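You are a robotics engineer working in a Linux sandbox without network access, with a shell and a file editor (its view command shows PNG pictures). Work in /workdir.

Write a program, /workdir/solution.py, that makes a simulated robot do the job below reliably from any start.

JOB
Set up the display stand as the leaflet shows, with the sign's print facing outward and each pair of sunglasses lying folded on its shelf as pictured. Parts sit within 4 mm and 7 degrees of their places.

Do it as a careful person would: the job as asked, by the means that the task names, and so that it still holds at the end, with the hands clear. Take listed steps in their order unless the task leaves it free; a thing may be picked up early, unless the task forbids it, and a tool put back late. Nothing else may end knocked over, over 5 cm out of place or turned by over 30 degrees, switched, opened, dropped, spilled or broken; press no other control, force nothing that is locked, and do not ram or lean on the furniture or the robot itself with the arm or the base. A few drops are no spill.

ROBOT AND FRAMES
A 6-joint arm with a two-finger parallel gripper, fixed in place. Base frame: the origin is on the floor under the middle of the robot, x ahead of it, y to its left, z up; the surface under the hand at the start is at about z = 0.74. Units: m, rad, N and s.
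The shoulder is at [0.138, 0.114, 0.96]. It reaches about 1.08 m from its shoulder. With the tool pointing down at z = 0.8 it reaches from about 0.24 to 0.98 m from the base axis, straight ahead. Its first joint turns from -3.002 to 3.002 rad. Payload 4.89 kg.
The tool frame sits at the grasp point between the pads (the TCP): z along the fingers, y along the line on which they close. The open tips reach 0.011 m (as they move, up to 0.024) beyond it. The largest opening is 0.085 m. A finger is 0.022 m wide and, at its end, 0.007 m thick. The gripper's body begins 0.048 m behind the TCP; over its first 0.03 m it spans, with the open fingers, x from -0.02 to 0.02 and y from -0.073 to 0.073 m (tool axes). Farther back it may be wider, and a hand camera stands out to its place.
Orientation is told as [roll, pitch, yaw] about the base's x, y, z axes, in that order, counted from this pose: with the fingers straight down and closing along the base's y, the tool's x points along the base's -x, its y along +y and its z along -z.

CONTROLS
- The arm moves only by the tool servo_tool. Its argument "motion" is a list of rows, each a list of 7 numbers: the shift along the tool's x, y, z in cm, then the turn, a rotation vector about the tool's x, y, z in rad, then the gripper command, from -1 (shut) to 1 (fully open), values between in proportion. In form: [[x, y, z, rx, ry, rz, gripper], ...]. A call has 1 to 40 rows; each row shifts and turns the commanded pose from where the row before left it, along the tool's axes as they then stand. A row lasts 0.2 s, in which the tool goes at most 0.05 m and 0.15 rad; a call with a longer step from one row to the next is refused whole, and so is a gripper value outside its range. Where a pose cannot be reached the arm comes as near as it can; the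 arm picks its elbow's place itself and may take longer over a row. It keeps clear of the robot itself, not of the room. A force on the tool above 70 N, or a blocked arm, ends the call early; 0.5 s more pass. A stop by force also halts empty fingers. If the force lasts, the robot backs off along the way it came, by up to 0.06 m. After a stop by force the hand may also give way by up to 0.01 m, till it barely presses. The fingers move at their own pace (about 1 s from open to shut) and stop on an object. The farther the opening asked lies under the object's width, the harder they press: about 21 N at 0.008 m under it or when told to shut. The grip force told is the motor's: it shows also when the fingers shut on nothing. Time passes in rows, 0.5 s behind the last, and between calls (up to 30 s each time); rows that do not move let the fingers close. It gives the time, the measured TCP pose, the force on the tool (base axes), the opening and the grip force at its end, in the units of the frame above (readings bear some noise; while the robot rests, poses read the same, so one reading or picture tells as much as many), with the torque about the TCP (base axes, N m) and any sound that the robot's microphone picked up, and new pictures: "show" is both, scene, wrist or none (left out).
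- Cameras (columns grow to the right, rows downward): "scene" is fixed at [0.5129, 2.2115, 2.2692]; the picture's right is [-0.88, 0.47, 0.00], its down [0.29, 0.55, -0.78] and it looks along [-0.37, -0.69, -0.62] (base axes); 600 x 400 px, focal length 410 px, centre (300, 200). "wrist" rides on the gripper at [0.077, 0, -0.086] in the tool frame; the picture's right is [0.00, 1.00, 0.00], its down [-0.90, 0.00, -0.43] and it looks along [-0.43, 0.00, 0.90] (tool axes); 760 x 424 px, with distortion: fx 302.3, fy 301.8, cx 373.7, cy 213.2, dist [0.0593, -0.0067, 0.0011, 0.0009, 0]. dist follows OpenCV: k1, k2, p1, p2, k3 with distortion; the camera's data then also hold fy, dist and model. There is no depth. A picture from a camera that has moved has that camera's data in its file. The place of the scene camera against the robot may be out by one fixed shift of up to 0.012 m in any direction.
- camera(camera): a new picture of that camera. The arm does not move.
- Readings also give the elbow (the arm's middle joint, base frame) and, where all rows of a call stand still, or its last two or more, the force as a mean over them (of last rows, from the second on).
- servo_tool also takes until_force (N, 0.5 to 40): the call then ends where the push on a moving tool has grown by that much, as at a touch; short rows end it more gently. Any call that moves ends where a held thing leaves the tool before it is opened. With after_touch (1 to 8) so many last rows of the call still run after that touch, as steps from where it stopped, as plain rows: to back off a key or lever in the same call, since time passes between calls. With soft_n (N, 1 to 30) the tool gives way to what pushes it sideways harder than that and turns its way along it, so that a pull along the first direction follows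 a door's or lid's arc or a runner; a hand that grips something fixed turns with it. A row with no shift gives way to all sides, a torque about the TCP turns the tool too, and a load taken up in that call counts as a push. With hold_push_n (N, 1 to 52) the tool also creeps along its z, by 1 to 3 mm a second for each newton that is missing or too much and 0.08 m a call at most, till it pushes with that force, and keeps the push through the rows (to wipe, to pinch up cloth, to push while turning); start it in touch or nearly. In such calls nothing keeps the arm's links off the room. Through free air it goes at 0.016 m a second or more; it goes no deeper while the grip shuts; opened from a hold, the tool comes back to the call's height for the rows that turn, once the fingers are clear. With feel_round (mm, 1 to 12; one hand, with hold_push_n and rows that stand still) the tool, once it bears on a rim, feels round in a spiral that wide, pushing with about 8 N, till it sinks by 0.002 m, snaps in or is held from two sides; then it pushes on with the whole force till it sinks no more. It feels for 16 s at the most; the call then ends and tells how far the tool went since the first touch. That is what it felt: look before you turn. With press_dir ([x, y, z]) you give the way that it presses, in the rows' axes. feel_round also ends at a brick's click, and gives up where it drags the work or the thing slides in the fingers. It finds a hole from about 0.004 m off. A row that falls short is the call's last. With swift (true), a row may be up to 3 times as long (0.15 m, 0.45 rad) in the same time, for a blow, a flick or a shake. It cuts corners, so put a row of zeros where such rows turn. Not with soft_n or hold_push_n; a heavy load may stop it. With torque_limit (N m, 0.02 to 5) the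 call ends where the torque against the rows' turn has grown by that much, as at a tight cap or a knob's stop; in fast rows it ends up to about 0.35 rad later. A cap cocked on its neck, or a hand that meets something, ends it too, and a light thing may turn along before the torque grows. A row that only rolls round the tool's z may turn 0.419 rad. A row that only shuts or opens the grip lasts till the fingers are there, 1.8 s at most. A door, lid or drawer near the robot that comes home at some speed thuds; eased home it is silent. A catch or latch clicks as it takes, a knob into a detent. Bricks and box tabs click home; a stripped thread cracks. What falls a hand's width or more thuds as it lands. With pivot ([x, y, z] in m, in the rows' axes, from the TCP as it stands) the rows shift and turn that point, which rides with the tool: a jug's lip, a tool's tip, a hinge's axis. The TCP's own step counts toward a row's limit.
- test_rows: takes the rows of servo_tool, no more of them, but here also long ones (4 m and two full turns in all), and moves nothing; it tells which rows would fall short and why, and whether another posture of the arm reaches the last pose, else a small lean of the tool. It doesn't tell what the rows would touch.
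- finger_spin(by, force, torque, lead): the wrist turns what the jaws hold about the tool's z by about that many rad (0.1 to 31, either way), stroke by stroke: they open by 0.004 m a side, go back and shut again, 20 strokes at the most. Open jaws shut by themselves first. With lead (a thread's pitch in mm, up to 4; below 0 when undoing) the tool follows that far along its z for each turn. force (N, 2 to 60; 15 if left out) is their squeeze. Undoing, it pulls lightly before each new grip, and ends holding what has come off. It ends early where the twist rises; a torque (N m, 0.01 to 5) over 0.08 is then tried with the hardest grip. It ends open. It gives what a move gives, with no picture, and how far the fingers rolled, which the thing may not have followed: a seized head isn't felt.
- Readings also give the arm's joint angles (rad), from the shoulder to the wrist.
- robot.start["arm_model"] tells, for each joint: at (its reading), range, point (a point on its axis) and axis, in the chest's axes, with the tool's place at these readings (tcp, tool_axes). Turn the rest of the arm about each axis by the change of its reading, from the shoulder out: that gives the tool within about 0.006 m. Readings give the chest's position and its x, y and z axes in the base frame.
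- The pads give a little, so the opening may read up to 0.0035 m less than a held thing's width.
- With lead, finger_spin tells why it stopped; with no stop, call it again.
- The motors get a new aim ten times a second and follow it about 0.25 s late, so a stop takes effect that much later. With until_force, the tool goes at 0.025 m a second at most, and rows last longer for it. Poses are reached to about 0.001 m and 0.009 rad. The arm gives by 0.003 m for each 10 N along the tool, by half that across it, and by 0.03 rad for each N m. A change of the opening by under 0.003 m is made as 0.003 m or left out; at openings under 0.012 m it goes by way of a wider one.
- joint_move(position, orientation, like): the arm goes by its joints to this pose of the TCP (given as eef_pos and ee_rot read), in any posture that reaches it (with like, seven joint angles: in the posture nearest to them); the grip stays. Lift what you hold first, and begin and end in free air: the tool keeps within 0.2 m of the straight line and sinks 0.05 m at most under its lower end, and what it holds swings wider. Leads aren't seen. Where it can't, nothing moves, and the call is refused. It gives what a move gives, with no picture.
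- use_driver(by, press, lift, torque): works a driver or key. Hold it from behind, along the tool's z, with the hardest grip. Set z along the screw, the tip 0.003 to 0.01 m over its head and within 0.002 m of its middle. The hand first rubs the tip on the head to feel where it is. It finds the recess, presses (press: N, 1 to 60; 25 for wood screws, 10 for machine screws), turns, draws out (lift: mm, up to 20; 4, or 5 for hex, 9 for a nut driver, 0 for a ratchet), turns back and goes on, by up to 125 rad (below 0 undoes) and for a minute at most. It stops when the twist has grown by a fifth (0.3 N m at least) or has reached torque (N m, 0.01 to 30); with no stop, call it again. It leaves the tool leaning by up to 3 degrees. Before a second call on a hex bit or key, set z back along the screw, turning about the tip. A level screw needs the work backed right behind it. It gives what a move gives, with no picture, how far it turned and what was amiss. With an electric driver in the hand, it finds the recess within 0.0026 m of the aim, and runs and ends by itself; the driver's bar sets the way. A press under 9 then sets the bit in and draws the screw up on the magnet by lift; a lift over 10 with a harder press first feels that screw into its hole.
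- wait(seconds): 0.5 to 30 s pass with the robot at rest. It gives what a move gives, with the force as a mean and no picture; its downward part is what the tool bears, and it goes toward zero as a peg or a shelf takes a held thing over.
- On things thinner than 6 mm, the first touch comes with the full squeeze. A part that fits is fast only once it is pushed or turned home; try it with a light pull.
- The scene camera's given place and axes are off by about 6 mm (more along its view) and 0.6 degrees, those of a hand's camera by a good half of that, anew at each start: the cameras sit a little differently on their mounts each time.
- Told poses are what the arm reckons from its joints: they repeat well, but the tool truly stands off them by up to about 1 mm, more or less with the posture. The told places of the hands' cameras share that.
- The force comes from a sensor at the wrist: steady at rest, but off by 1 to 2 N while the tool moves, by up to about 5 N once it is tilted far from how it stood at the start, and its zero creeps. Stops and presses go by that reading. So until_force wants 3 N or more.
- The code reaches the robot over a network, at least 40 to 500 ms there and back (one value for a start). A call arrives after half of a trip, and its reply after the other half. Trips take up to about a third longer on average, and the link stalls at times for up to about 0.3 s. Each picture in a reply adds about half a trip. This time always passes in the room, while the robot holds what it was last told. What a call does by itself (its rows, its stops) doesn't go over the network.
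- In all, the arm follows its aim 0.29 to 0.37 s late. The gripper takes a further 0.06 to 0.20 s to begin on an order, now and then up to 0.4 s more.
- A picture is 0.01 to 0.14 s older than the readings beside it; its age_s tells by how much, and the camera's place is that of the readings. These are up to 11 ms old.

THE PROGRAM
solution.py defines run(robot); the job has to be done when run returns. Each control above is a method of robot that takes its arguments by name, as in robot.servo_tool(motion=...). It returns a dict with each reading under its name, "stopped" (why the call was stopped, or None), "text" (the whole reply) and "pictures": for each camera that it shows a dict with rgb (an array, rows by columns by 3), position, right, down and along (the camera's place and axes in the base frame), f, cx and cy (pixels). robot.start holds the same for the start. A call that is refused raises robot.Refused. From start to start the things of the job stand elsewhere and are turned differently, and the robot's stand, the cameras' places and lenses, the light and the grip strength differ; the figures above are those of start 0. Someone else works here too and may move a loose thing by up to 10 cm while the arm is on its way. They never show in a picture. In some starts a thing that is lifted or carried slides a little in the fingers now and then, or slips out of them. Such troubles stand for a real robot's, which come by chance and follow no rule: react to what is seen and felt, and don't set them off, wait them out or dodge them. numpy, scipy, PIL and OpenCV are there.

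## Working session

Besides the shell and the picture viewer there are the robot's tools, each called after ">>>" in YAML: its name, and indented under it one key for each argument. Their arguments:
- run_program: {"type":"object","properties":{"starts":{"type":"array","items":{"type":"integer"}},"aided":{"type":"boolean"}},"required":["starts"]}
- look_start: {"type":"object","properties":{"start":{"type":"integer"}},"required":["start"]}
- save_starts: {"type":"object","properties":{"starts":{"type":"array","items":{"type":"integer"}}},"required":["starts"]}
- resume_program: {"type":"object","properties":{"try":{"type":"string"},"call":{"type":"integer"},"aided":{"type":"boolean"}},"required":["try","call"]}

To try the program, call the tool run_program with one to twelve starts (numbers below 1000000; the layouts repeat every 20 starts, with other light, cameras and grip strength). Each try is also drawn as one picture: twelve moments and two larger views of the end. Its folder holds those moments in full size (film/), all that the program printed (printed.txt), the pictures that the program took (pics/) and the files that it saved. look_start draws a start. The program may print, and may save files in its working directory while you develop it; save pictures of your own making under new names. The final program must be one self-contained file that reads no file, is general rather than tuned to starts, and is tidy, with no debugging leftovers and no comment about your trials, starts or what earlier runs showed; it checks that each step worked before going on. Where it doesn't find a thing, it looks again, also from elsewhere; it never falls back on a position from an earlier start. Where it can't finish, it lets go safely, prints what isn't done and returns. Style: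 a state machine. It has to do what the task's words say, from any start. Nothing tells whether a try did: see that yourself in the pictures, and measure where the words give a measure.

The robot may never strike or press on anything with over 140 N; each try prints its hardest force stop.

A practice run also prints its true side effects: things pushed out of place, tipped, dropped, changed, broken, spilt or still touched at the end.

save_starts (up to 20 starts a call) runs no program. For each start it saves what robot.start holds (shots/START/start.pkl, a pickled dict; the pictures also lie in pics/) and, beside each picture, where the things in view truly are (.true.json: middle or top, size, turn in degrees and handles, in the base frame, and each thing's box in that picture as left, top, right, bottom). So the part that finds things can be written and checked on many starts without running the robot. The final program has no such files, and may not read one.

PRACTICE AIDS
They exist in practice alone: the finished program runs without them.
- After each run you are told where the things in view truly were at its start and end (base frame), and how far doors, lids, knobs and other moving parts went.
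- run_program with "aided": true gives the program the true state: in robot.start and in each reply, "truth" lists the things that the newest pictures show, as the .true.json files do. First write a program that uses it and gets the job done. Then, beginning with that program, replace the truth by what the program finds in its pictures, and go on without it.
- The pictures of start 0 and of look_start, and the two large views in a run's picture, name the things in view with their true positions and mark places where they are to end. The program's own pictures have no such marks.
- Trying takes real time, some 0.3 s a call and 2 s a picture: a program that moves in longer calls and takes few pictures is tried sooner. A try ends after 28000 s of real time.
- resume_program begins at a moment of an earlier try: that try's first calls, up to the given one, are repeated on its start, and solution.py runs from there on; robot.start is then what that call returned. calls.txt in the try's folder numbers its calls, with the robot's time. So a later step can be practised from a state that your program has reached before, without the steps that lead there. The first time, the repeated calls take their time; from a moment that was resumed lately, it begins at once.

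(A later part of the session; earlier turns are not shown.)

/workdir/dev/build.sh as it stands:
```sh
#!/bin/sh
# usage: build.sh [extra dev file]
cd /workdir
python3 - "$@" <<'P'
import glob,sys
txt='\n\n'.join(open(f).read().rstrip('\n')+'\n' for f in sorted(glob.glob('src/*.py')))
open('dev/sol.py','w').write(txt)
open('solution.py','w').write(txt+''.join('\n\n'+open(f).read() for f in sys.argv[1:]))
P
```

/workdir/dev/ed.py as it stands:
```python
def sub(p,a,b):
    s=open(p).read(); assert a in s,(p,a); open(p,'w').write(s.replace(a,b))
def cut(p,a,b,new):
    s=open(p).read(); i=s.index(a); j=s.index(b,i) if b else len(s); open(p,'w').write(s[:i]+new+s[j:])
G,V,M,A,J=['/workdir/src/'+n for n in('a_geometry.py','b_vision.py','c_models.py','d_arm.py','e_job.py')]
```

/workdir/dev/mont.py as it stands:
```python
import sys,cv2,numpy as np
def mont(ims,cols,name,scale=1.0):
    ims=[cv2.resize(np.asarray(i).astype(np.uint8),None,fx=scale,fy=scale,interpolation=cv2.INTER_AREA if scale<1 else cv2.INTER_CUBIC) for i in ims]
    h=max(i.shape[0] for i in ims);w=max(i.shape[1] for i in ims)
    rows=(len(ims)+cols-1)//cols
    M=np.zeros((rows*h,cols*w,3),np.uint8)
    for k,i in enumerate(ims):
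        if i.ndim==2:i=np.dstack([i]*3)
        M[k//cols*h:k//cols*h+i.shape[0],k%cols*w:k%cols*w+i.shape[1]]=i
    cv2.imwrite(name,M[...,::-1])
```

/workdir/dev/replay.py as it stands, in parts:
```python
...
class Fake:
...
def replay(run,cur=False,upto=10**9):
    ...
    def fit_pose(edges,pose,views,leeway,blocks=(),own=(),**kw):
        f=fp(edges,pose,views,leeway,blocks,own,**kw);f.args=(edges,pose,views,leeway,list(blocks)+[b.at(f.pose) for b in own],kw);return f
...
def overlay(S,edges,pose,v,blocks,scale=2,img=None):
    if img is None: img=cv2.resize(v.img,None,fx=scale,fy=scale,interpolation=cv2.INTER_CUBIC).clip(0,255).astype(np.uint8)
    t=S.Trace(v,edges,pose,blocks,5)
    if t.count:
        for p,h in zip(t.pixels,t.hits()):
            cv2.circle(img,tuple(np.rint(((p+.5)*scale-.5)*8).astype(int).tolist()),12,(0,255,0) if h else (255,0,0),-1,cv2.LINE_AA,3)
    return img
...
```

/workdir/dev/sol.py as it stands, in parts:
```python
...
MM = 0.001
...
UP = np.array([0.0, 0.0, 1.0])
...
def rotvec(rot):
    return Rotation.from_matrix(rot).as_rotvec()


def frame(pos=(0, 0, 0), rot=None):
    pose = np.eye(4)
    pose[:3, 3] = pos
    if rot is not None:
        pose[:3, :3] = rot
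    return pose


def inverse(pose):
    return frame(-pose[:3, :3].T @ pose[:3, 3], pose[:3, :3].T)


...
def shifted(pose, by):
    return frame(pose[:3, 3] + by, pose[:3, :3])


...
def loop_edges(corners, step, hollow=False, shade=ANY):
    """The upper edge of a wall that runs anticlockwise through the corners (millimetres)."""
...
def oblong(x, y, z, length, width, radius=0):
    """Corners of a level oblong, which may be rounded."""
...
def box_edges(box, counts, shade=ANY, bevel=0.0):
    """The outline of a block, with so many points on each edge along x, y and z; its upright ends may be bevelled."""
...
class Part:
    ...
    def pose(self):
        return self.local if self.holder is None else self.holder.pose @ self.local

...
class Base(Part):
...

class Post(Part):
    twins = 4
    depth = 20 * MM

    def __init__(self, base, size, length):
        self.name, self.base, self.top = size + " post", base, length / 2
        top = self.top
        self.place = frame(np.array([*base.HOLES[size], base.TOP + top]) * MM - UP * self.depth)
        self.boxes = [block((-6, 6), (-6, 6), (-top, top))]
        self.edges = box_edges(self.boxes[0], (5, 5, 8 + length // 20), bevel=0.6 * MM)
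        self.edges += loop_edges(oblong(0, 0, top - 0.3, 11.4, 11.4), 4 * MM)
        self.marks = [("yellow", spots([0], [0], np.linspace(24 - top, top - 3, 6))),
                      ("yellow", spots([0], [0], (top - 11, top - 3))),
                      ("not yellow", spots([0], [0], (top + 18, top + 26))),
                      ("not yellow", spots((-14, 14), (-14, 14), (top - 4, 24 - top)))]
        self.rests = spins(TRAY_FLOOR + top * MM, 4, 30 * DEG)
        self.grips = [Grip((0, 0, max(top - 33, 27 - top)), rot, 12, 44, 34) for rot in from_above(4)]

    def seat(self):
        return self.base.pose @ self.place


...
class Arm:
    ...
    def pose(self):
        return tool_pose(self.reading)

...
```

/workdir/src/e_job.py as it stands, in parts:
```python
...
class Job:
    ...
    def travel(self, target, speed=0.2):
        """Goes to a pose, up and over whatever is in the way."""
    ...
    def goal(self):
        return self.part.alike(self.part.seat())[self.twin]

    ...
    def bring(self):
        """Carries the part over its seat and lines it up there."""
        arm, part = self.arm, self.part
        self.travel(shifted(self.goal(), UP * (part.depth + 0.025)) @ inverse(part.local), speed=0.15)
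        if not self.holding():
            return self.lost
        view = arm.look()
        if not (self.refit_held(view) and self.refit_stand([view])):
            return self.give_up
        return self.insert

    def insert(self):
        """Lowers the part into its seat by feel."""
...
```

View /workdir/dev/a.png

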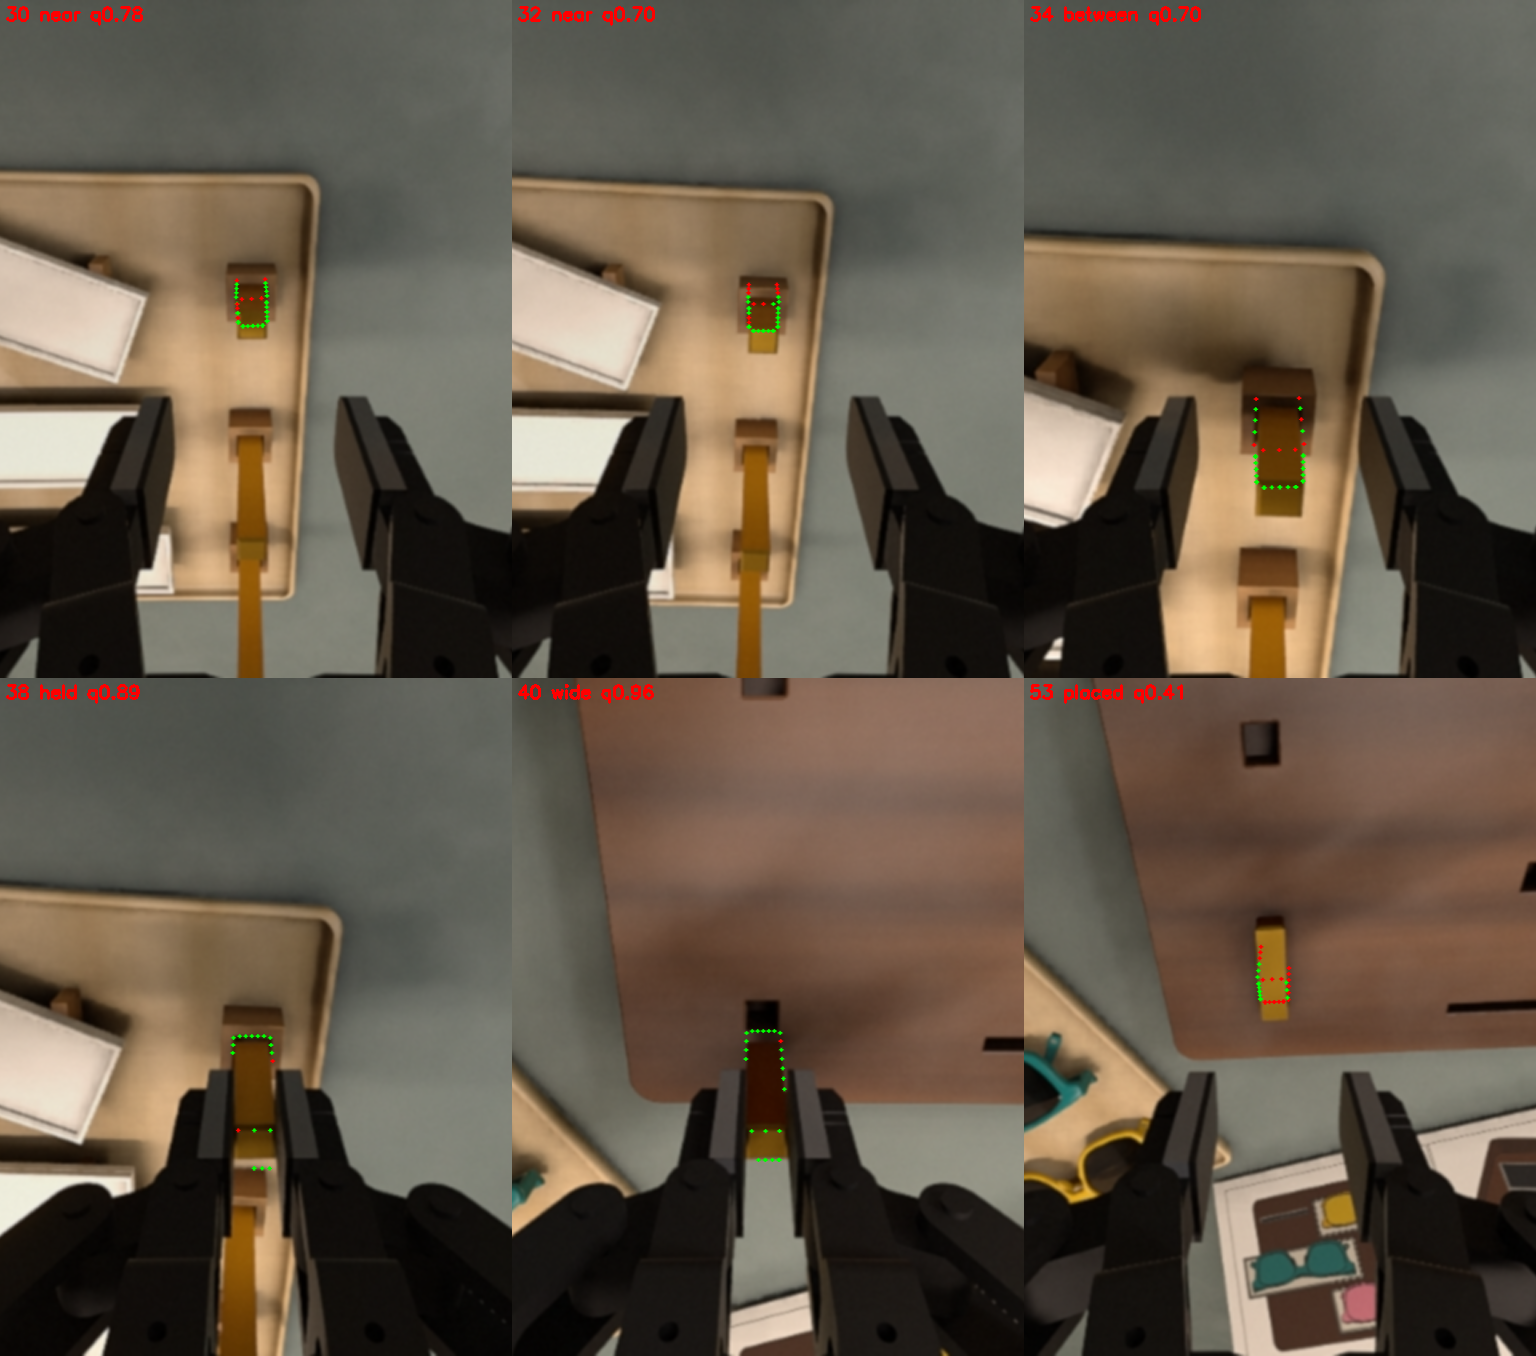

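```bash
cd /workdir
sed -i 's/if os.environ.get(.CROP.): im=im\[:,int(220\*sc):int(540\*sc)\].copy()/if os.environ.get("CROP"): x0,x1,y0,y1=(220,540,0,424) if os.environ["CROP"]=="1" else map(int,os.environ["CROP"].split(","));im=im[int(y0*sc):int(y1*sc),int(x0*sc):int(x1*sc)].copy()/' dev/replay.py
SC=4 CROP=330,430,170,330 COLS=4 python3 dev/replay.py 012_start0 34:between 38:held 40:held 40:wide
```

```text
(no output)
```

View /workdir/dev/a.png

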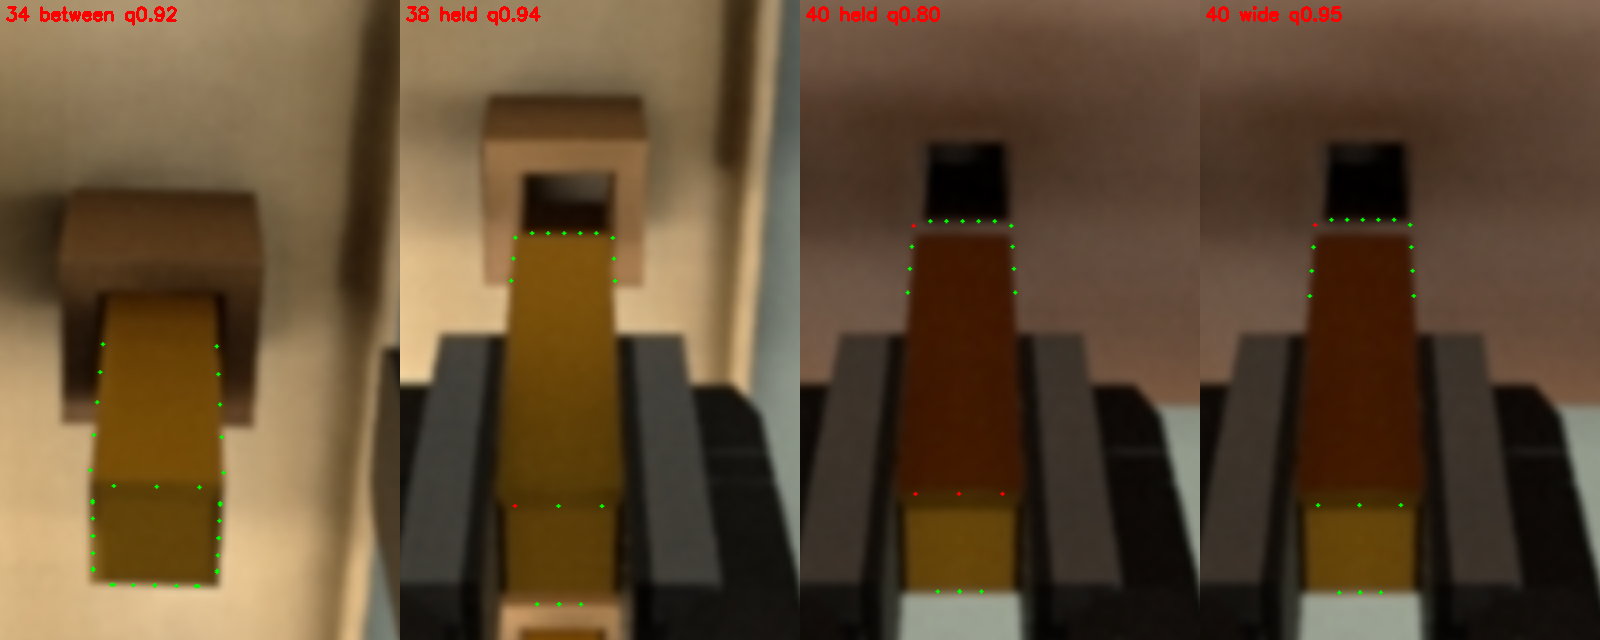

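```bash
cd /workdir && python3 - <<'P'
import sys;sys.path.insert(0,'dev')
from ed import *
sub(M,"""        self.edges = box_edges(self.boxes[0], (5, 5, 8 + length // 20), bevel=0.6 * MM)
        self.edges += loop_edges(oblong(0, 0, top - 0.3, 11.4, 11.4), 4 * MM)
""","""        self.edges = box_edges(self.boxes[0], (6, 6, 8 + length // 20), self.BRASS, 0.7 * MM)
""")
sub(M,"""class Post(Part):
    twins = 4
""","""class Post(Part):
    BRASS = (0.45, 0.05, -0.88)
    twins = 4
""")
P
dev/build.sh dev/harness.py
cat > dev/t2.py <<'P'
import sys,os,numpy as np,cv2
from replay import *
import importlib,sol as N
np.set_printoptions(suppress=True,precision=2)
ims=[]
for run in sys.argv[1:]:
    S,job,cap=replay(run,upto=80)
    for n,tag,part,fit in cap:
        if 'post' in part.name and 'shelf' not in part.name and tag in('near','between','held','placed'):
            e,p,views,l,b,kw=fit.args
            P=N.Post(N.Base(),part.name.split()[0],int(part.top*2))
            f=N.fit_pose(P.edges,p,views,l,b,**kw)
            R=views[-1].tool[:3,:3]
            print(run,n,tag,part.name[:5],'old q%.2f'%fit.quality,R.T@(fit.pose-p)[:3,3]*1e3,'new q%.2f'%f.quality,R.T@(f.pose-p)[:3,3]*1e3,R.T@N.rotvec(f.pose[:3,:3]@p[:3,:3].T)/N.DEG)
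            if part.name[:5]=='short':
                im=overlay(N,P.edges,f.pose,views[-1],b,2.2)[int(150*2.2):int(340*2.2),int(330*2.2):int(430*2.2)].copy()
                cv2.putText(im,f'{n} {tag} {f.quality:.2f}',(5,20),0,.6,(255,0,0),2);ims.append(im)
mont(ims,7,'/workdir/dev/a.png')
P
python3 dev/t2.py 012_start2 012_start0 012_start1
```

```text
Not done: short post, medium post, tall post, sign, shelf for the short post, shelf for the medium post, shelf for the tall post, yellow sunglasses, teal sunglasses, pink sunglasses
012_start2 30 near short old q0.78 [ 6.8   0.35 -0.38] new q0.96 [ 0.98  0.25 -0.32] [-0.    0.   -0.75]
012_start2 32 near short old q0.70 [ 4.53 -0.39 -0.22] new q0.96 [-5.5  -0.49 -0.3 ] [ 0.   -0.    0.46]
012_start2 34 between short old q0.70 [-0.33  0.19  0.72] new q0.57 [-3.08  0.1  -1.4 ] [-0.    0.   -1.85]
012_start2 38 held short old q0.89 [-0.6  -0.4   0.05] new q0.48 [ 1.18 -0.77  1.55] [-0.09 -0.12 -0.17]
012_start2 40 held short old q0.60 [0.83 0.17 1.57] new q0.28 [1.49 0.31 1.31] [-0.13  0.07  0.01]
012_start2 53 placed short old q0.41 [ 0.06 -1.68  0.36] new q0.54 [ 0.28 -1.48  0.05] [-3.57 -0.78 -0.48]
012_start0 30 near short old q0.97 [ 0.31  0.14 -0.27] new q1.00 [ 0.7   0.12 -0.24] [ 0.01 -0.01 -4.41]
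012_start0 32 near short old q0.89 [ 0.3  -0.15 -0.34] new q0.89 [ 0.68 -0.16 -0.34] [-0.    0.    0.47]
012_start0 34 between short old q0.92 [ 0.14 -0.01  0.55] new q0.95 [ 0.49 -0.01  0.11] [-0.    0.    1.51]
012_start0 38 held short old q0.94 [-0.12 -0.02 -0.88] new q1.00 [-0.01 -0.05 -0.92] [-0.08  0.95 -0.04]
012_start0 40 held short old q0.80 [ 1.07 -0.1  -0.34] new q1.00 [-0.37 -0.11  0.2 ] [ 0.03 -0.45 -0.02]
012_start0 48 placed short old q0.90 [ 0.16  0.02 -0.12] new q0.77 [ 0.09 -0.08 -0.12] [-0.59 -0.24  0.35]
012_start0 51 near mediu old q0.96 [ 0.67  1.05 -0.25] new q0.92 [ 0.56  1.06 -0.16] [-0.01  0.   -2.73]
012_start0 53 between mediu old q0.98 [ 0.48 -0.09 -0.74] new q0.88 [ 0.38 -0.08 -0.94] [-0.   -0.   -0.47]
012_start0 57 held mediu old q1.00 [-0.32  0.01  0.12] new q0.82 [-0.37  0.01  0.15] [-0.13 -0.1  -0.03]
012_start0 59 held mediu old q0.95 [-0.44  0.01  0.27] new q0.68 [-0.42  0.02  0.26] [-0.08 -0.28 -0.  ]
012_start0 64 placed mediu old q1.00 [ 0.16 -0.   -0.29] new q0.89 [ 0.11  0.08 -0.21] [-0.01 -0.17  0.08]
012_start0 67 near tall  old q0.96 [ 0.55  0.82 -0.  ] new q0.93 [ 0.54  0.73 -0.07] [ 0.    0.01 -3.07]
012_start0 69 between tall  old q0.98 [ 0.09 -0.05 -0.04] new q0.95 [ 0.1  -0.1  -0.21] [-0.   -0.    0.84]
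012_start0 72 held tall  old q1.00 [-0.36 -0.22 -0.11] new q0.93 [-0.12 -0.23  0.02] [ 0.13  0.31 -0.04]
012_start0 74 held tall  old q0.96 [-0.54 -0.18  0.01] new q0.79 [-0.48 -0.17  0.02] [ 0.17 -0.07 -0.02]
012_start0 79 placed tall  old q0.94 [ 0.31 -0.38 -0.08] new q1.00 [ 0.04 -0.25 -0.13] [-0.17 -0.05 -0.47]
012_start1 30 near short old q0.92 [ 0.01  0.13 -0.3 ] new q1.00 [ 0.31  0.09 -0.42] [-0.02  0.01 -4.  ]
012_start1 32 between short old q0.93 [0.09 0.08 0.96] new q0.98 [0.26 0.06 0.58] [-0.    0.   -0.23]
012_start1 36 held short old q0.94 [-0.14  0.08 -0.53] new q1.00 [-0.25  0.11 -0.54] [ 0.    0.25 -0.07]
012_start1 38 held short old q1.00 [ 0.73  0.13 -0.07] new q0.93 [-0.26  0.18  0.26] [-0.08 -0.51  0.  ]
012_start1 46 placed short old q0.97 [ 0.24 -0.02 -0.74] new q0.87 [ 0.15 -0.   -0.36] [ 0.36 -0.34 -1.28]
012_start1 49 near mediu old q0.96 [ 0.5   0.02 -0.54] new q1.00 [ 0.34  0.01 -0.48] [-0.01 -0.02 -2.92]
012_start1 51 between mediu old q0.92 [-0.09  0.16  0.6 ] new q0.86 [ 0.08  0.13 -0.08] [ 0.  -0.   0.1]
012_start1 54 held mediu old q1.00 [-0.23  0.17 -0.11] new q0.90 [-0.67  0.2  -0.11] [ 0.17 -0.57  0.04]
012_start1 56 held mediu old q0.95 [-0.4   0.2   0.06] new q0.71 [-0.53  0.2   0.03] [ 0.06 -0.49 -0.04]
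012_start1 62 placed mediu old q1.00 [ 0.53  0.03 -0.21] new q1.00 [ 0.21 -0.01 -0.27] [ 0.19 -0.24 -0.15]
012_start1 65 near tall  old q0.96 [-0.06 -0.38 -0.25] new q0.93 [-0.17 -0.45 -0.2 ] [-0.    0.01  1.37]
012_start1 67 between tall  old q0.98 [-0.25  0.14  0.97] new q0.93 [-0.45  0.12  0.98] [-0.   -0.    0.68]
012_start1 71 held tall  old q1.00 [-0.1   0.11 -0.15] new q0.93 [ 0.03  0.09 -0.06] [0.28 0.25 0.07]
012_start1 73 held tall  old q1.00 [-0.22  0.15 -0.08] new q0.78 [-0.34  0.17  0.01] [ 0.14 -0.14  0.02]
012_start1 78 placed tall  old q1.00 [0.17 0.01 0.1 ] new q0.93 [ 0.16 -0.17 -0.34] [-0.05 -0.15 -0.23]
```

View /workdir/dev/a.png

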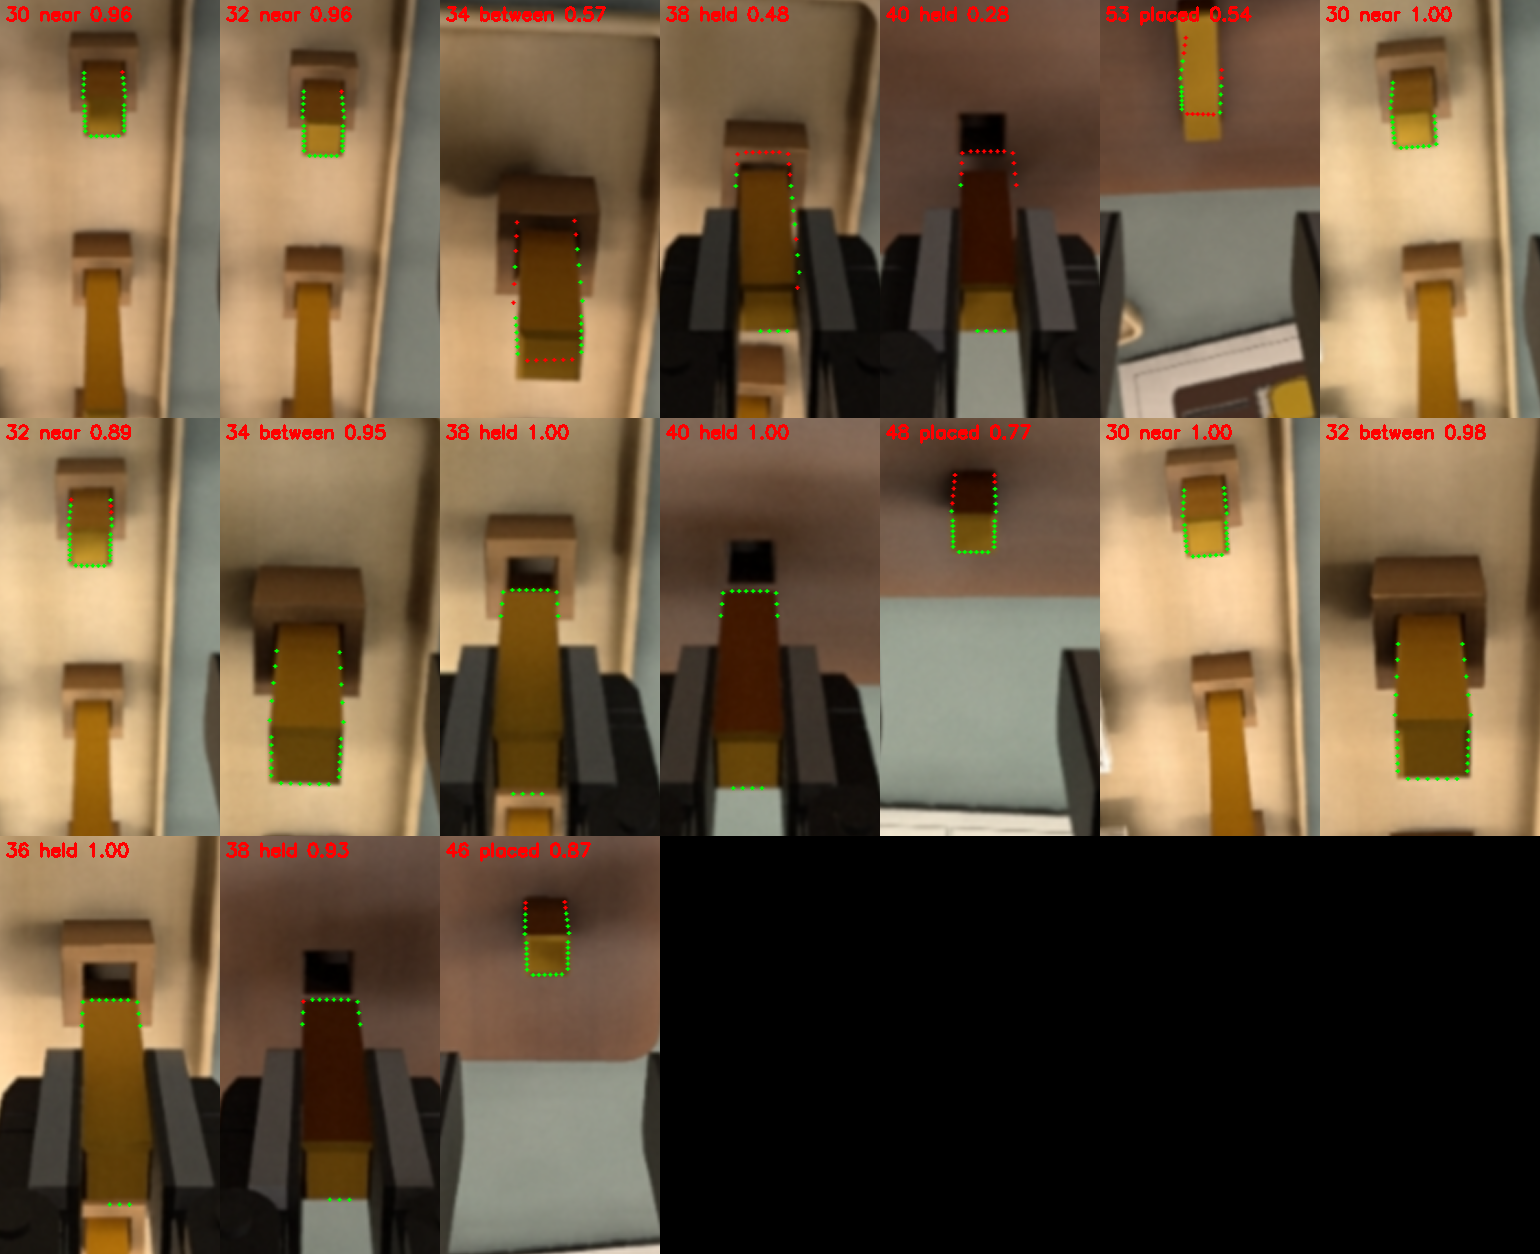

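```bash
cd /workdir && sed -i "s/if part.name\[:5\]=='short':/if part.name[:5]!='short' and tag=='held':/; s/int(150\*2.2):int(340\*2.2)/int(110*2.2):int(424*2.2)/; s/mont(ims,7/mont(ims,8/" dev/t2.py && python3 dev/t2.py 012_start0 012_start1 >/dev/null
```

```text
(no output)
```

View /workdir/dev/a.png

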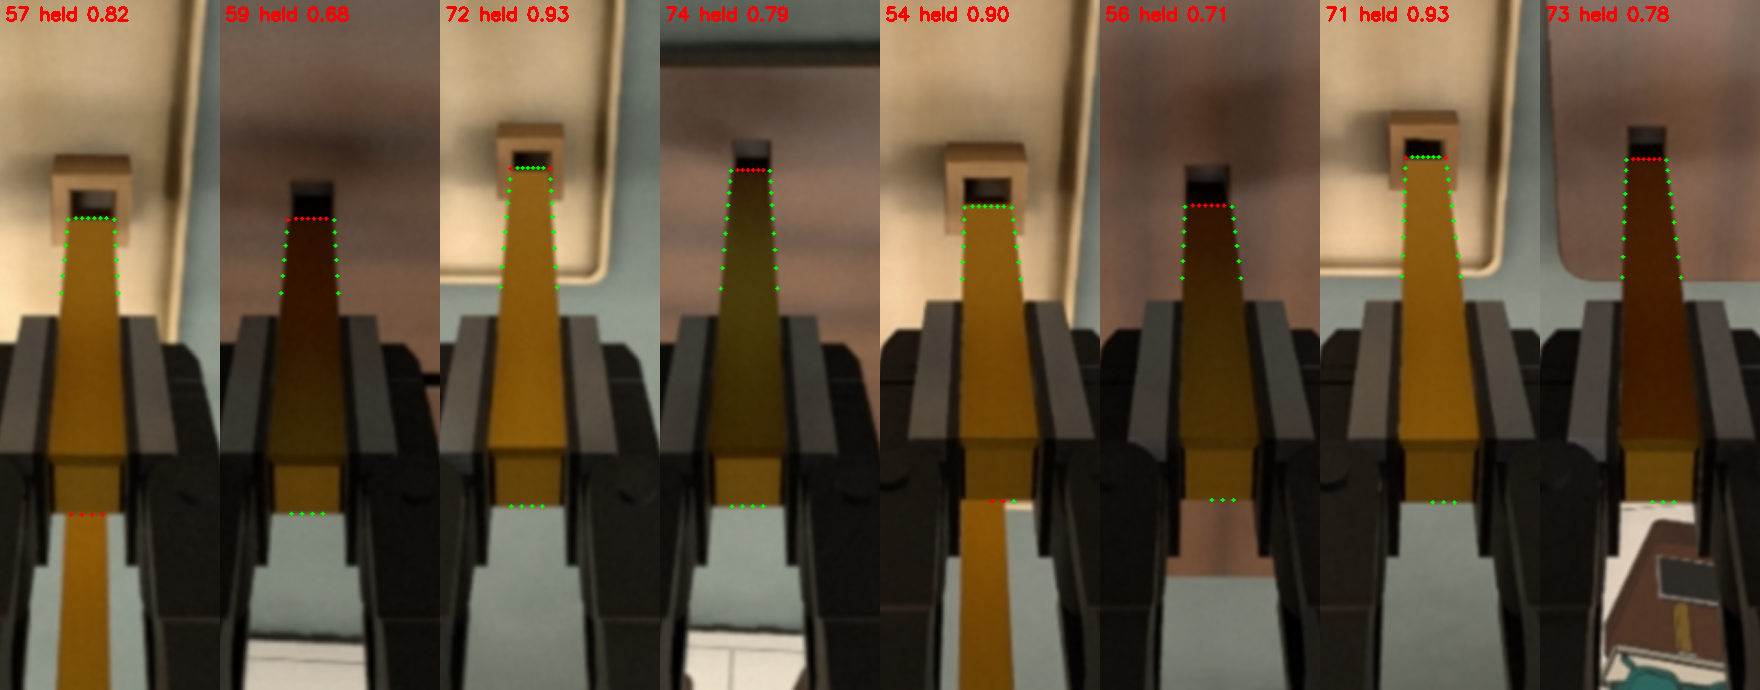

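```bash
cd /workdir && python3 - <<'P'
import sys;sys.path.insert(0,'dev')
from ed import *
sub(J,"""        self.travel(shifted(self.goal(), UP * (part.depth + 0.025)) @ inverse(part.local), speed=0.15)
""","""        self.travel(shifted(self.goal(), UP * (part.depth + 0.025)) @ inverse(part.local) @ frame([-0.014, 0, 0]), speed=0.15)
""")
P
dev/build.sh dev/harness.py
```

```text
(no output)
```

>>> run_program:
  starts: [2,3,5,6,7,9]

```text
start 2: the program ran to its end; ended at 85 s after 39 calls; force stops 0; side effects: show post0 is still touched; picture: runs/013_start2/film.png
truly, at the start (base frame, m): walnut display base middle [0.503, -0.185, 0.754], turned 14.0 degrees; white display shelf middle [0.631, 0.042, 0.756], turned -157.0 degrees; yellow sunglasses middle [0.376, -0.458, 0.763], turned -134.0 degrees; medium brass post middle [0.788, 0.068, 0.787], turned -135.0 degrees; white display shelf middle [0.699, -0.021, 0.756], turned -135.0 degrees; teal sunglasses middle [0.318, -0.4, 0.765], turned -134.0 degrees; tall brass post middle [0.846, 0.009, 0.805], turned -135.0 degrees; white display shelf middle [0.758, -0.079, 0.756], turned -135.0 degrees; pink sunglasses middle [0.258, -0.342, 0.763], turned -134.0 degrees; black name sign middle [0.233, -0.487, 0.776], turned 136.0 degrees; pink sunglasses inner arm middle [0.267, -0.346, 0.752], turned to -0.0 degrees (shut 0.0, open 86.0); teal sunglasses outer arm middle [0.319, -0.412, 0.748], turned to -0.0 degrees (shut 0.0, open 86.0); pink sunglasses outer arm middle [0.262, -0.351, 0.748], turned to 0.7 degrees (shut 0.0, open 86.0); sample tray middle [0.297, -0.421, 0.749], turned -134.0 degrees; yellow sunglasses outer arm middle [0.381, -0.466, 0.748], turned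 to 0.7 degrees (shut 0.0, open 86.0); display leaflet middle [0.698, -0.418, 0.873], turned -144.0 degrees
truly, at the end (base frame, m): walnut display base middle [0.503, -0.185, 0.754], turned 14.0 degrees; short brass post middle [0.463, -0.259, 1.024], turned -166.0 degrees; white display shelf middle [0.631, 0.042, 0.756], turned -157.0 degrees; yellow sunglasses middle [0.376, -0.458, 0.763], turned -134.0 degrees; medium brass post middle [0.788, 0.068, 0.787], turned -135.0 degrees; white display shelf middle [0.699, -0.02, 0.756], turned -135.0 degrees; teal sunglasses middle [0.318, -0.4, 0.765], turned -134.0 degrees; tall brass post middle [0.846, 0.009, 0.805], turned -135.0 degrees; white display shelf middle [0.758, -0.079, 0.756], turned -135.0 degrees; pink sunglasses middle [0.258, -0.342, 0.763], turned -134.0 degrees; black name sign middle [0.233, -0.487, 0.776], turned 136.0 degrees; display leaflet middle [0.698, -0.418, 0.873], turned -144.0 degrees; pink sunglasses inner arm middle [0.267, -0.346, 0.752], turned to -0.0 degrees (shut 0.0, open 86.0); teal sunglasses outer arm middle [0.319, -0.412, 0.748], turned to -0.0 degrees (shut 0.0, open 86.0); pink sunglasses outer arm middle [0.262, -0.351, 0.748], turned to 0.7 degrees (shut 0.0, open 86.0); yellow sunglasses outer arm middle [0.381, -0.466, 0.748], turned to 0.7 degrees (shut 0.0, open 86.0)
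truly, parts that move: pink sunglasses inner arm turns from 0 (shut) to 86 (open) degrees: -0 at the start, -0 to -0 on the way, -0 at the end; teal sunglasses outer arm turns from 0 (shut) to 86 (open) degrees: -0 at the start, -0 to -0 on the way, -0 at the end; pink sunglasses outer arm turns from 0 (shut) to 86 (open) degrees: 0.7 at the start, 0.7 to 0.7 on the way, 0.7 at the end; yellow sunglasses outer arm turns from 0 (shut) to 86 (open) degrees: 0.7 at the start, 0.7 to 0.7 on the way, 0.7 at the end; yellow sunglasses inner arm turns from 0 (shut) to 86 (open) degrees: -0 at the start, -0 to -0 on the way, -0 at the end; teal sunglasses inner arm turns from 0 (shut) to 86 (open) degrees: -0 at the start, -0 to -0 on the way, -0 at the end
Not done: short post, medium post, tall post, sign, shelf for the short post, shelf for the medium post, shelf for the tall post, yellow sunglasses, teal sunglasses, pink sunglasses

start 3: the program ran to its end; ended at 682 s after 306 calls; force stops 0; side effects: none; picture: runs/013_start3/film.png
truly, at the start (base frame, m): walnut display base middle [0.447, 0.128, 0.754], turned -119.0 degrees; white display shelf middle [0.375, 0.407, 0.756], turned -96.0 degrees; yellow sunglasses middle [0.534, -0.155, 0.763], turned -98.0 degrees; medium brass post middle [0.472, 0.523, 0.787], turned -96.0 degrees; white display shelf middle [0.458, 0.398, 0.756], turned -96.0 degrees; teal sunglasses middle [0.453, -0.143, 0.765], turned -98.0 degrees; tall brass post middle [0.554, 0.513, 0.805], turned -96.0 degrees; white display shelf middle [0.54, 0.389, 0.756], turned -96.0 degrees; pink sunglasses middle [0.37, -0.131, 0.763], turned -98.0 degrees; black name sign middle [0.435, -0.264, 0.776], turned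 172.0 degrees; display leaflet middle [0.749, 0.071, 0.873], turned -97.0 degrees; yellow sunglasses inner arm middle [0.544, -0.153, 0.752], turned to -0.0 degrees (shut 0.0, open 86.0); teal sunglasses inner arm middle [0.464, -0.137, 0.752], turned to -0.0 degrees (shut 0.0, open 86.0); teal sunglasses outer arm middle [0.461, -0.152, 0.748], turned to -0.0 degrees (shut 0.0, open 86.0); sample tray middle [0.448, -0.172, 0.749], turned -98.0 degrees
truly, at the end (base frame, m): walnut display base middle [0.447, 0.128, 0.754], turned -119.0 degrees; white display shelf middle [0.4, 0.428, 0.76], turned -98.0 degrees; yellow sunglasses middle [0.534, -0.155, 0.763], turned -98.0 degrees; white display shelf middle [0.431, 0.201, 0.794], turned -119.0 degrees; teal sunglasses middle [0.453, -0.143, 0.765], turned -98.0 degrees; tall brass post middle [0.525, 0.148, 0.808], turned -120.0 degrees; white display shelf middle [0.423, 0.077, 0.829], turned -119.0 degrees; pink sunglasses middle [0.37, -0.131, 0.763], turned -98.0 degrees; black name sign middle [0.36, 0.101, 0.779], turned -119.0 degrees; post tray middle [0.461, 0.428, 0.751], turned -96.0 degrees
truly, parts that move: yellow sunglasses inner arm turns from 0 (shut) to 86 (open) degrees: -0 at the start, -0 to -0 on the way, -0 at the end; teal sunglasses inner arm turns from 0 (shut) to 86 (open) degrees: -0 at the start, -0 to -0 on the way, -0 at the end; teal sunglasses outer arm turns from 0 (shut) to 86 (open) degrees: -0 at the start, -0 to -0 on the way, -0 at the end; yellow sunglasses outer arm turns from 0 (shut) to 86 (open) degrees: 0.7 at the start, 0.7 to 0.7 on the way, 0.7 at the end; pink sunglasses inner arm turns from 0 (shut) to 86 (open) degrees: -0 at the start, -0 to -0 on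 the way, -0 at the end; pink sunglasses outer arm turns from 0 (shut) to 86 (open) degrees: 0.7 at the start, 0.7 to 0.7 on the way, 0.7 at the end
Not done: shelf for the tall post, yellow sunglasses, teal sunglasses, pink sunglasses

start 5: the program ran to its end; ended at 515 s after 209 calls; force stops 0; side effects: none; picture: runs/013_start5/film.png
truly, at the start (base frame, m): walnut display base middle [0.491, -0.245, 0.754], turned -67.0 degrees; short brass post middle [0.694, 0.091, 0.77], turned -135.0 degrees; white display shelf middle [0.605, 0.003, 0.756], turned -135.0 degrees; yellow sunglasses middle [0.34, -0.492, 0.763], turned -145.0 degrees; medium brass post middle [0.752, 0.033, 0.787], turned -135.0 degrees; white display shelf middle [0.689, -0.044, 0.756], turned -129.0 degrees; teal sunglasses middle [0.294, -0.423, 0.765], turned -146.0 degrees; tall brass post middle [0.811, -0.026, 0.805], turned -135.0 degrees; white display shelf middle [0.723, -0.115, 0.756], turned -135.0 degrees; pink sunglasses middle [0.246, -0.354, 0.763], turned -145.0 degrees; black name sign middle [0.193, -0.492, 0.776], turned 124.0 degrees; post tray middle [0.685, -0.035, 0.751], turned -135.0 degrees
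truly, at the end (base frame, m): walnut display base middle [0.49, -0.243, 0.754], turned -68.0 degrees; white display shelf middle [0.422, -0.21, 0.794], turned 112.0 degrees; yellow sunglasses middle [0.418, -0.213, 0.82], turned -68.0 degrees; white display shelf middle [0.515, -0.293, 0.829], turned 113.0 degrees; teal sunglasses middle [0.509, -0.294, 0.857], turned -67.0 degrees; white display shelf middle [0.523, -0.169, 0.864], turned 112.0 degrees; pink sunglasses middle [0.519, -0.173, 0.89], turned -68.0 degrees; black name sign middle [0.457, -0.327, 0.779], turned -68.0 degrees; pink sunglasses inner arm middle [0.527, -0.166, 0.879], turned to -0.0 degrees (shut 0.0, open 86.0); pink sunglasses outer arm middle [0.529, -0.172, 0.875], turned to 0.6 degrees (shut 0.0, open 86.0); teal sunglasses inner arm middle [0.515, -0.283, 0.844], turned to -0.0 degrees (shut 0.0, open 86.0); yellow sunglasses inner arm middle [0.426, -0.206, 0.809], turned to -0.0 degrees (shut 0.0, open 86.0); teal sunglasses outer arm middle [0.521, -0.298, 0.84], turned to -0.0 degrees (shut 0.0, open 86.0); yellow sunglasses outer arm middle [0.428, -0.213, 0.805], turned to 0.7 degrees (shut 0.0, open 86.0); post tray middle [0.685, -0.035, 0.751], turned -135.0 degrees; display leaflet middle [0.721, -0.434, 0.873], turned -133.0 degrees
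truly, parts that move: yellow sunglasses inner arm turns from 0 (shut) to 86 (open) degrees: -0 at the start, -0 to 0.1 on the way, -0 at the end; teal sunglasses outer arm turns from 0 (shut) to 86 (open) degrees: -0 at the start, -0 to 0.2 on the way, -0 at the end; teal sunglasses inner arm turns from 0 (shut) to 86 (open) degrees: -0 at the start, -0 to 0.2 on the way, -0 at the end; pink sunglasses inner arm turns from 0 (shut) to 86 (open) degrees: -0 at the start, -0 to 0.1 on the way, -0 at the end; pink sunglasses outer arm turns from 0 (shut) to 86 (open) degrees: 0.7 at the start, 0.2 to 1 on the way, 0.6 at the end; brown sample box right lid wing turns from 90 (shut) to 0 (open) degrees: 0 at the start, 0 to 0 on the way, 0 at the end; yellow sunglasses outer arm turns from 0 (shut) to 86 (open) degrees: 0.7 at the start, 0.2 to 1 on the way, 0.7 at the end; brown sample box right front ear turns from 90 (shut) to 0 (open) degrees: -0 at the start, -0 to -0 on the way, -0 at the end

start 6: the program ran to its end; ended at 483 s after 210 calls; force stops 0; side effects: none; picture: runs/013_start6/film.png
truly, at the start (base frame, m): walnut display base middle [0.417, -0.448, 0.754], turned -47.0 degrees; short brass post middle [0.662, -0.077, 0.77], turned -136.0 degrees; white display shelf middle [0.573, -0.165, 0.756], turned -136.0 degrees; yellow sunglasses middle [0.314, -0.662, 0.763], turned -126.0 degrees; medium brass post middle [0.72, -0.136, 0.787], turned -136.0 degrees; white display shelf middle [0.631, -0.224, 0.756], turned -136.0 degrees; teal sunglasses middle [0.248, -0.613, 0.765], turned -126.0 degrees; tall brass post middle [0.778, -0.196, 0.805], turned -136.0 degrees; white display shelf middle [0.689, -0.283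, 0.756], turned -136.0 degrees; pink sunglasses middle [0.181, -0.564, 0.763], turned -126.0 degrees; black name sign middle [0.176, -0.711, 0.776], turned 144.0 degrees; post tray middle [0.652, -0.203, 0.751], turned -136.0 degrees
truly, at the end (base frame, m): walnut display base middle [0.414, -0.449, 0.754], turned -46.0 degrees; white display shelf middle [0.339, -0.443, 0.794], turned 134.0 degrees; yellow sunglasses middle [0.336, -0.448, 0.82], turned -46.0 degrees; white display shelf middle [0.456, -0.487, 0.829], turned 134.0 degrees; teal sunglasses middle [0.451, -0.49, 0.857], turned -46.0 degrees; white display shelf middle [0.418, -0.368, 0.864], turned 134.0 degrees; pink sunglasses middle [0.415, -0.373, 0.89], turned -47.0 degrees; black name sign middle [0.415, -0.54, 0.779], turned -46.0 degrees; pink sunglasses inner arm middle [0.42, -0.363, 0.879], turned to -0.0 degrees (shut 0.0, open 86.0); pink sunglasses outer arm middle [0.424, -0.368, 0.875], turned to 0.7 degrees (shut 0.0, open 86.0); teal sunglasses inner arm middle [0.453, -0.478, 0.844], turned to -0.0 degrees (shut 0.0, open 86.0); yellow sunglasses inner arm middle [0.341, -0.438, 0.809], turned to -0.0 degrees (shut 0.0, open 86.0); teal sunglasses outer arm middle [0.464, -0.489, 0.84], turned to -0.0 degrees (shut 0.0, open 86.0); yellow sunglasses outer arm middle [0.345, -0.443, 0.805], turned to 0.7 degrees (shut 0.0, open 86.0); post tray middle [0.652, -0.203, 0.751], turned -135.0 degrees; display leaflet middle [0.669, -0.596, 0.873], turned -139.0 degrees
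truly, parts that move: teal sunglasses outer arm turns from 0 (shut) to 86 (open) degrees: -0 at the start, -0 to 0.3 on the way, -0 at the end; teal sunglasses inner arm turns from 0 (shut) to 86 (open) degrees: -0 at the start, -0 to 0.4 on the way, -0 at the end; yellow sunglasses inner arm turns from 0 (shut) to 86 (open) degrees: -0 at the start, -0 to 0.1 on the way, -0 at the end; yellow sunglasses outer arm turns from 0 (shut) to 86 (open) degrees: 0.7 at the start, 0.1 to 1 on the way, 0.7 at the end; pink sunglasses inner arm turns from 0 (shut) to 86 (open) degrees: -0 at the start, -0 to 0.1 on the way, -0 at the end; pink sunglasses outer arm turns from 0 (shut) to 86 (open) degrees: 0.7 at the start, 0.1 to 1 on the way, 0.7 at the end

start 7: the program ran to its end; ended at 467 s after 187 calls; force stops 0; side effects: none; picture: runs/013_start7/film.png
truly, at the start (base frame, m): walnut display base middle [0.466, -0.358, 0.754], turned -55.0 degrees; short brass post middle [0.702, -0.042, 0.77], turned -135.0 degrees; white display shelf middle [0.614, -0.13, 0.756], turned -135.0 degrees; yellow sunglasses middle [0.337, -0.658, 0.763], turned -141.0 degrees; medium brass post middle [0.761, -0.1, 0.787], turned -135.0 degrees; white display shelf middle [0.672, -0.189, 0.756], turned -135.0 degrees; teal sunglasses middle [0.286, -0.594, 0.765], turned -141.0 degrees; tall brass post middle [0.819, -0.159, 0.805], turned -135.0 degrees; white display shelf middle [0.731, -0.247, 0.756], turned -135.0 degrees; pink sunglasses middle [0.234, -0.528, 0.763], turned -141.0 degrees; black name sign middle [0.191, -0.67, 0.776], turned 129.0 degrees; pink sunglasses outer arm middle [0.237, -0.538, 0.748], turned to 0.7 degrees (shut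 0.0, open 86.0); teal sunglasses inner arm middle [0.298, -0.597, 0.752], turned to -0.0 degrees (shut 0.0, open 86.0); teal sunglasses outer arm middle [0.286, -0.606, 0.748], turned to -0.0 degrees (shut 0.0, open 86.0); sample tray middle [0.263, -0.612, 0.749], turned -141.0 degrees; yellow sunglasses inner arm middle [0.346, -0.664, 0.752], turned to -0.0 degrees (shut 0.0, open 86.0)
truly, at the end (base frame, m): walnut display base middle [0.465, -0.359, 0.754], turned -53.0 degrees; white display shelf middle [0.392, -0.344, 0.794], turned 127.0 degrees; yellow sunglasses middle [0.388, -0.349, 0.82], turned -53.0 degrees; white display shelf middle [0.502, -0.401, 0.829], turned 127.0 degrees; teal sunglasses middle [0.498, -0.404, 0.857], turned -53.0 degrees; white display shelf middle [0.478, -0.279, 0.864], turned 127.0 degrees; pink sunglasses middle [0.476, -0.285, 0.89], turned -54.0 degrees; black name sign middle [0.455, -0.449, 0.779], turned -53.0 degrees; pink sunglasses inner arm middle [0.482, -0.276, 0.879], turned to -0.0 degrees (shut 0.0, open 86.0); pink sunglasses outer arm middle [0.485, -0.281, 0.875], turned to 0.7 degrees (shut 0.0, open 86.0); teal sunglasses inner arm middle [0.501, -0.392, 0.844], turned to -0.0 degrees (shut 0.0, open 86.0); yellow sunglasses inner arm middle [0.394, -0.34, 0.809], turned to -0.0 degrees (shut 0.0, open 86.0); teal sunglasses outer arm middle [0.51, -0.405, 0.84], turned to -0.0 degrees (shut 0.0, open 86.0); yellow sunglasses outer arm middle [0.397, -0.345, 0.805], turned to 0.7 degrees (shut 0.0, open 86.0); post tray middle [0.693, -0.167, 0.751], turned -135.0 degrees
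truly, parts that move: pink sunglasses outer arm turns from 0 (shut) to 86 (open) degrees: 0.7 at the start, 0.1 to 1 on the way, 0.7 at the end; teal sunglasses inner arm turns from 0 (shut) to 86 (open) degrees: -0 at the start, -0 to -0 on the way, -0 at the end; teal sunglasses outer arm turns from 0 (shut) to 86 (open) degrees: -0 at the start, -0 to -0 on the way, -0 at the end; yellow sunglasses inner arm turns from 0 (shut) to 86 (open) degrees: -0 at the start, -0 to 0.1 on the way, -0 at the end; yellow sunglasses outer arm turns from 0 (shut) to 86 (open) degrees: 0.7 at the start, 0.1 to 1.1 on the way, 0.7 at the end; pink sunglasses inner arm turns from 0 (shut) to 86 (open) degrees: -0 at the start, -0 to 0.1 on the way, -0 at the end

start 9: the program ran to its end; ended at 397 s after 183 calls; force stops 0; side effects: none; picture: runs/013_start9/film.png
truly, at the start (base frame, m): walnut display base middle [0.49, -0.245, 0.754], turned -79.0 degrees; short brass post middle [0.688, 0.088, 0.77], turned -136.0 degrees; white display shelf middle [0.599, 0.001, 0.756], turned -136.0 degrees; yellow sunglasses middle [0.346, -0.479, 0.763], turned -137.0 degrees; medium brass post middle [0.747, 0.029, 0.787], turned -136.0 degrees; white display shelf middle [0.657, -0.058, 0.756], turned -136.0 degrees; teal sunglasses middle [0.291, -0.418, 0.765], turned -138.0 degrees; tall brass post middle [0.805, -0.03, 0.805], turned -136.0 degrees; white display shelf middle [0.715, -0.118, 0.756], turned -136.0 degrees; pink sunglasses middle [0.234, -0.357, 0.763], turned -137.0 degrees; black name sign middle [0.2, -0.501, 0.776], turned 132.0 degrees; post tray middle [0.679, -0.038, 0.751], turned -136.0 degrees; display leaflet middle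 [0.706, -0.451, 0.873], turned -126.0 degrees
truly, at the end (base frame, m): walnut display base middle [0.49, -0.245, 0.754], turned -79.0 degrees; white display shelf middle [0.43, -0.199, 0.794], turned 101.0 degrees; yellow sunglasses middle [0.425, -0.201, 0.82], turned -79.0 degrees; white display shelf middle [0.504, -0.299, 0.829], turned 101.0 degrees; teal sunglasses middle [0.498, -0.299, 0.857], turned -78.0 degrees; white display shelf middle [0.537, -0.18, 0.864], turned 101.0 degrees; pink sunglasses middle [0.532, -0.181, 0.89], turned -80.0 degrees; black name sign middle [0.44, -0.322, 0.779], turned -79.0 degrees; pink sunglasses inner arm middle [0.542, -0.176, 0.879], turned to -0.0 degrees (shut 0.0, open 86.0); pink sunglasses outer arm middle [0.542, -0.183, 0.875], turned to 0.7 degrees (shut 0.0, open 86.0); teal sunglasses inner arm middle [0.506, -0.29, 0.845], turned to -0.0 degrees (shut 0.0, open 86.0); yellow sunglasses inner arm middle [0.434, -0.196, 0.809], turned to -0.0 degrees (shut 0.0, open 86.0); teal sunglasses outer arm middle [0.508, -0.305, 0.84], turned to -0.0 degrees (shut 0.0, open 86.0); yellow sunglasses outer arm middle [0.435, -0.202, 0.805], turned to 0.7 degrees (shut 0.0, open 86.0); post tray middle [0.679, -0.037, 0.751], turned -136.0 degrees; display leaflet middle [0.706, -0.451, 0.873], turned -126.0 degrees
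truly, parts that move: yellow sunglasses inner arm turns from 0 (shut) to 86 (open) degrees: -0 at the start, -0 to 0.1 on the way, -0 at the end; teal sunglasses outer arm turns from 0 (shut) to 86 (open) degrees: -0 at the start, -0 to 0.2 on the way, -0 at the end; teal sunglasses inner arm turns from 0 (shut) to 86 (open) degrees: -0 at the start, -0 to 0.2 on the way, -0 at the end; pink sunglasses inner arm turns from 0 (shut) to 86 (open) degrees: -0 at the start, -0 to 0.1 on the way, -0 at the end; pink sunglasses outer arm turns from 0 (shut) to 86 (open) degrees: 0.7 at the start, 0.2 to 1 on the way, 0.7 at the end; brown sample box right side turns from 90 (shut) to 0 (open) degrees: 0 at the start, 0 to 0 on the way, 0 at the end; yellow sunglasses outer arm turns from 0 (shut) to 86 (open) degrees: 0.7 at the start, 0.1 to 1 on the way, 0.7 at the end; brown sample box right front ear turns from 90 (shut) to 0 (open) degrees: -0 at the start, -0 to -0 on the way, -0 at the end
```

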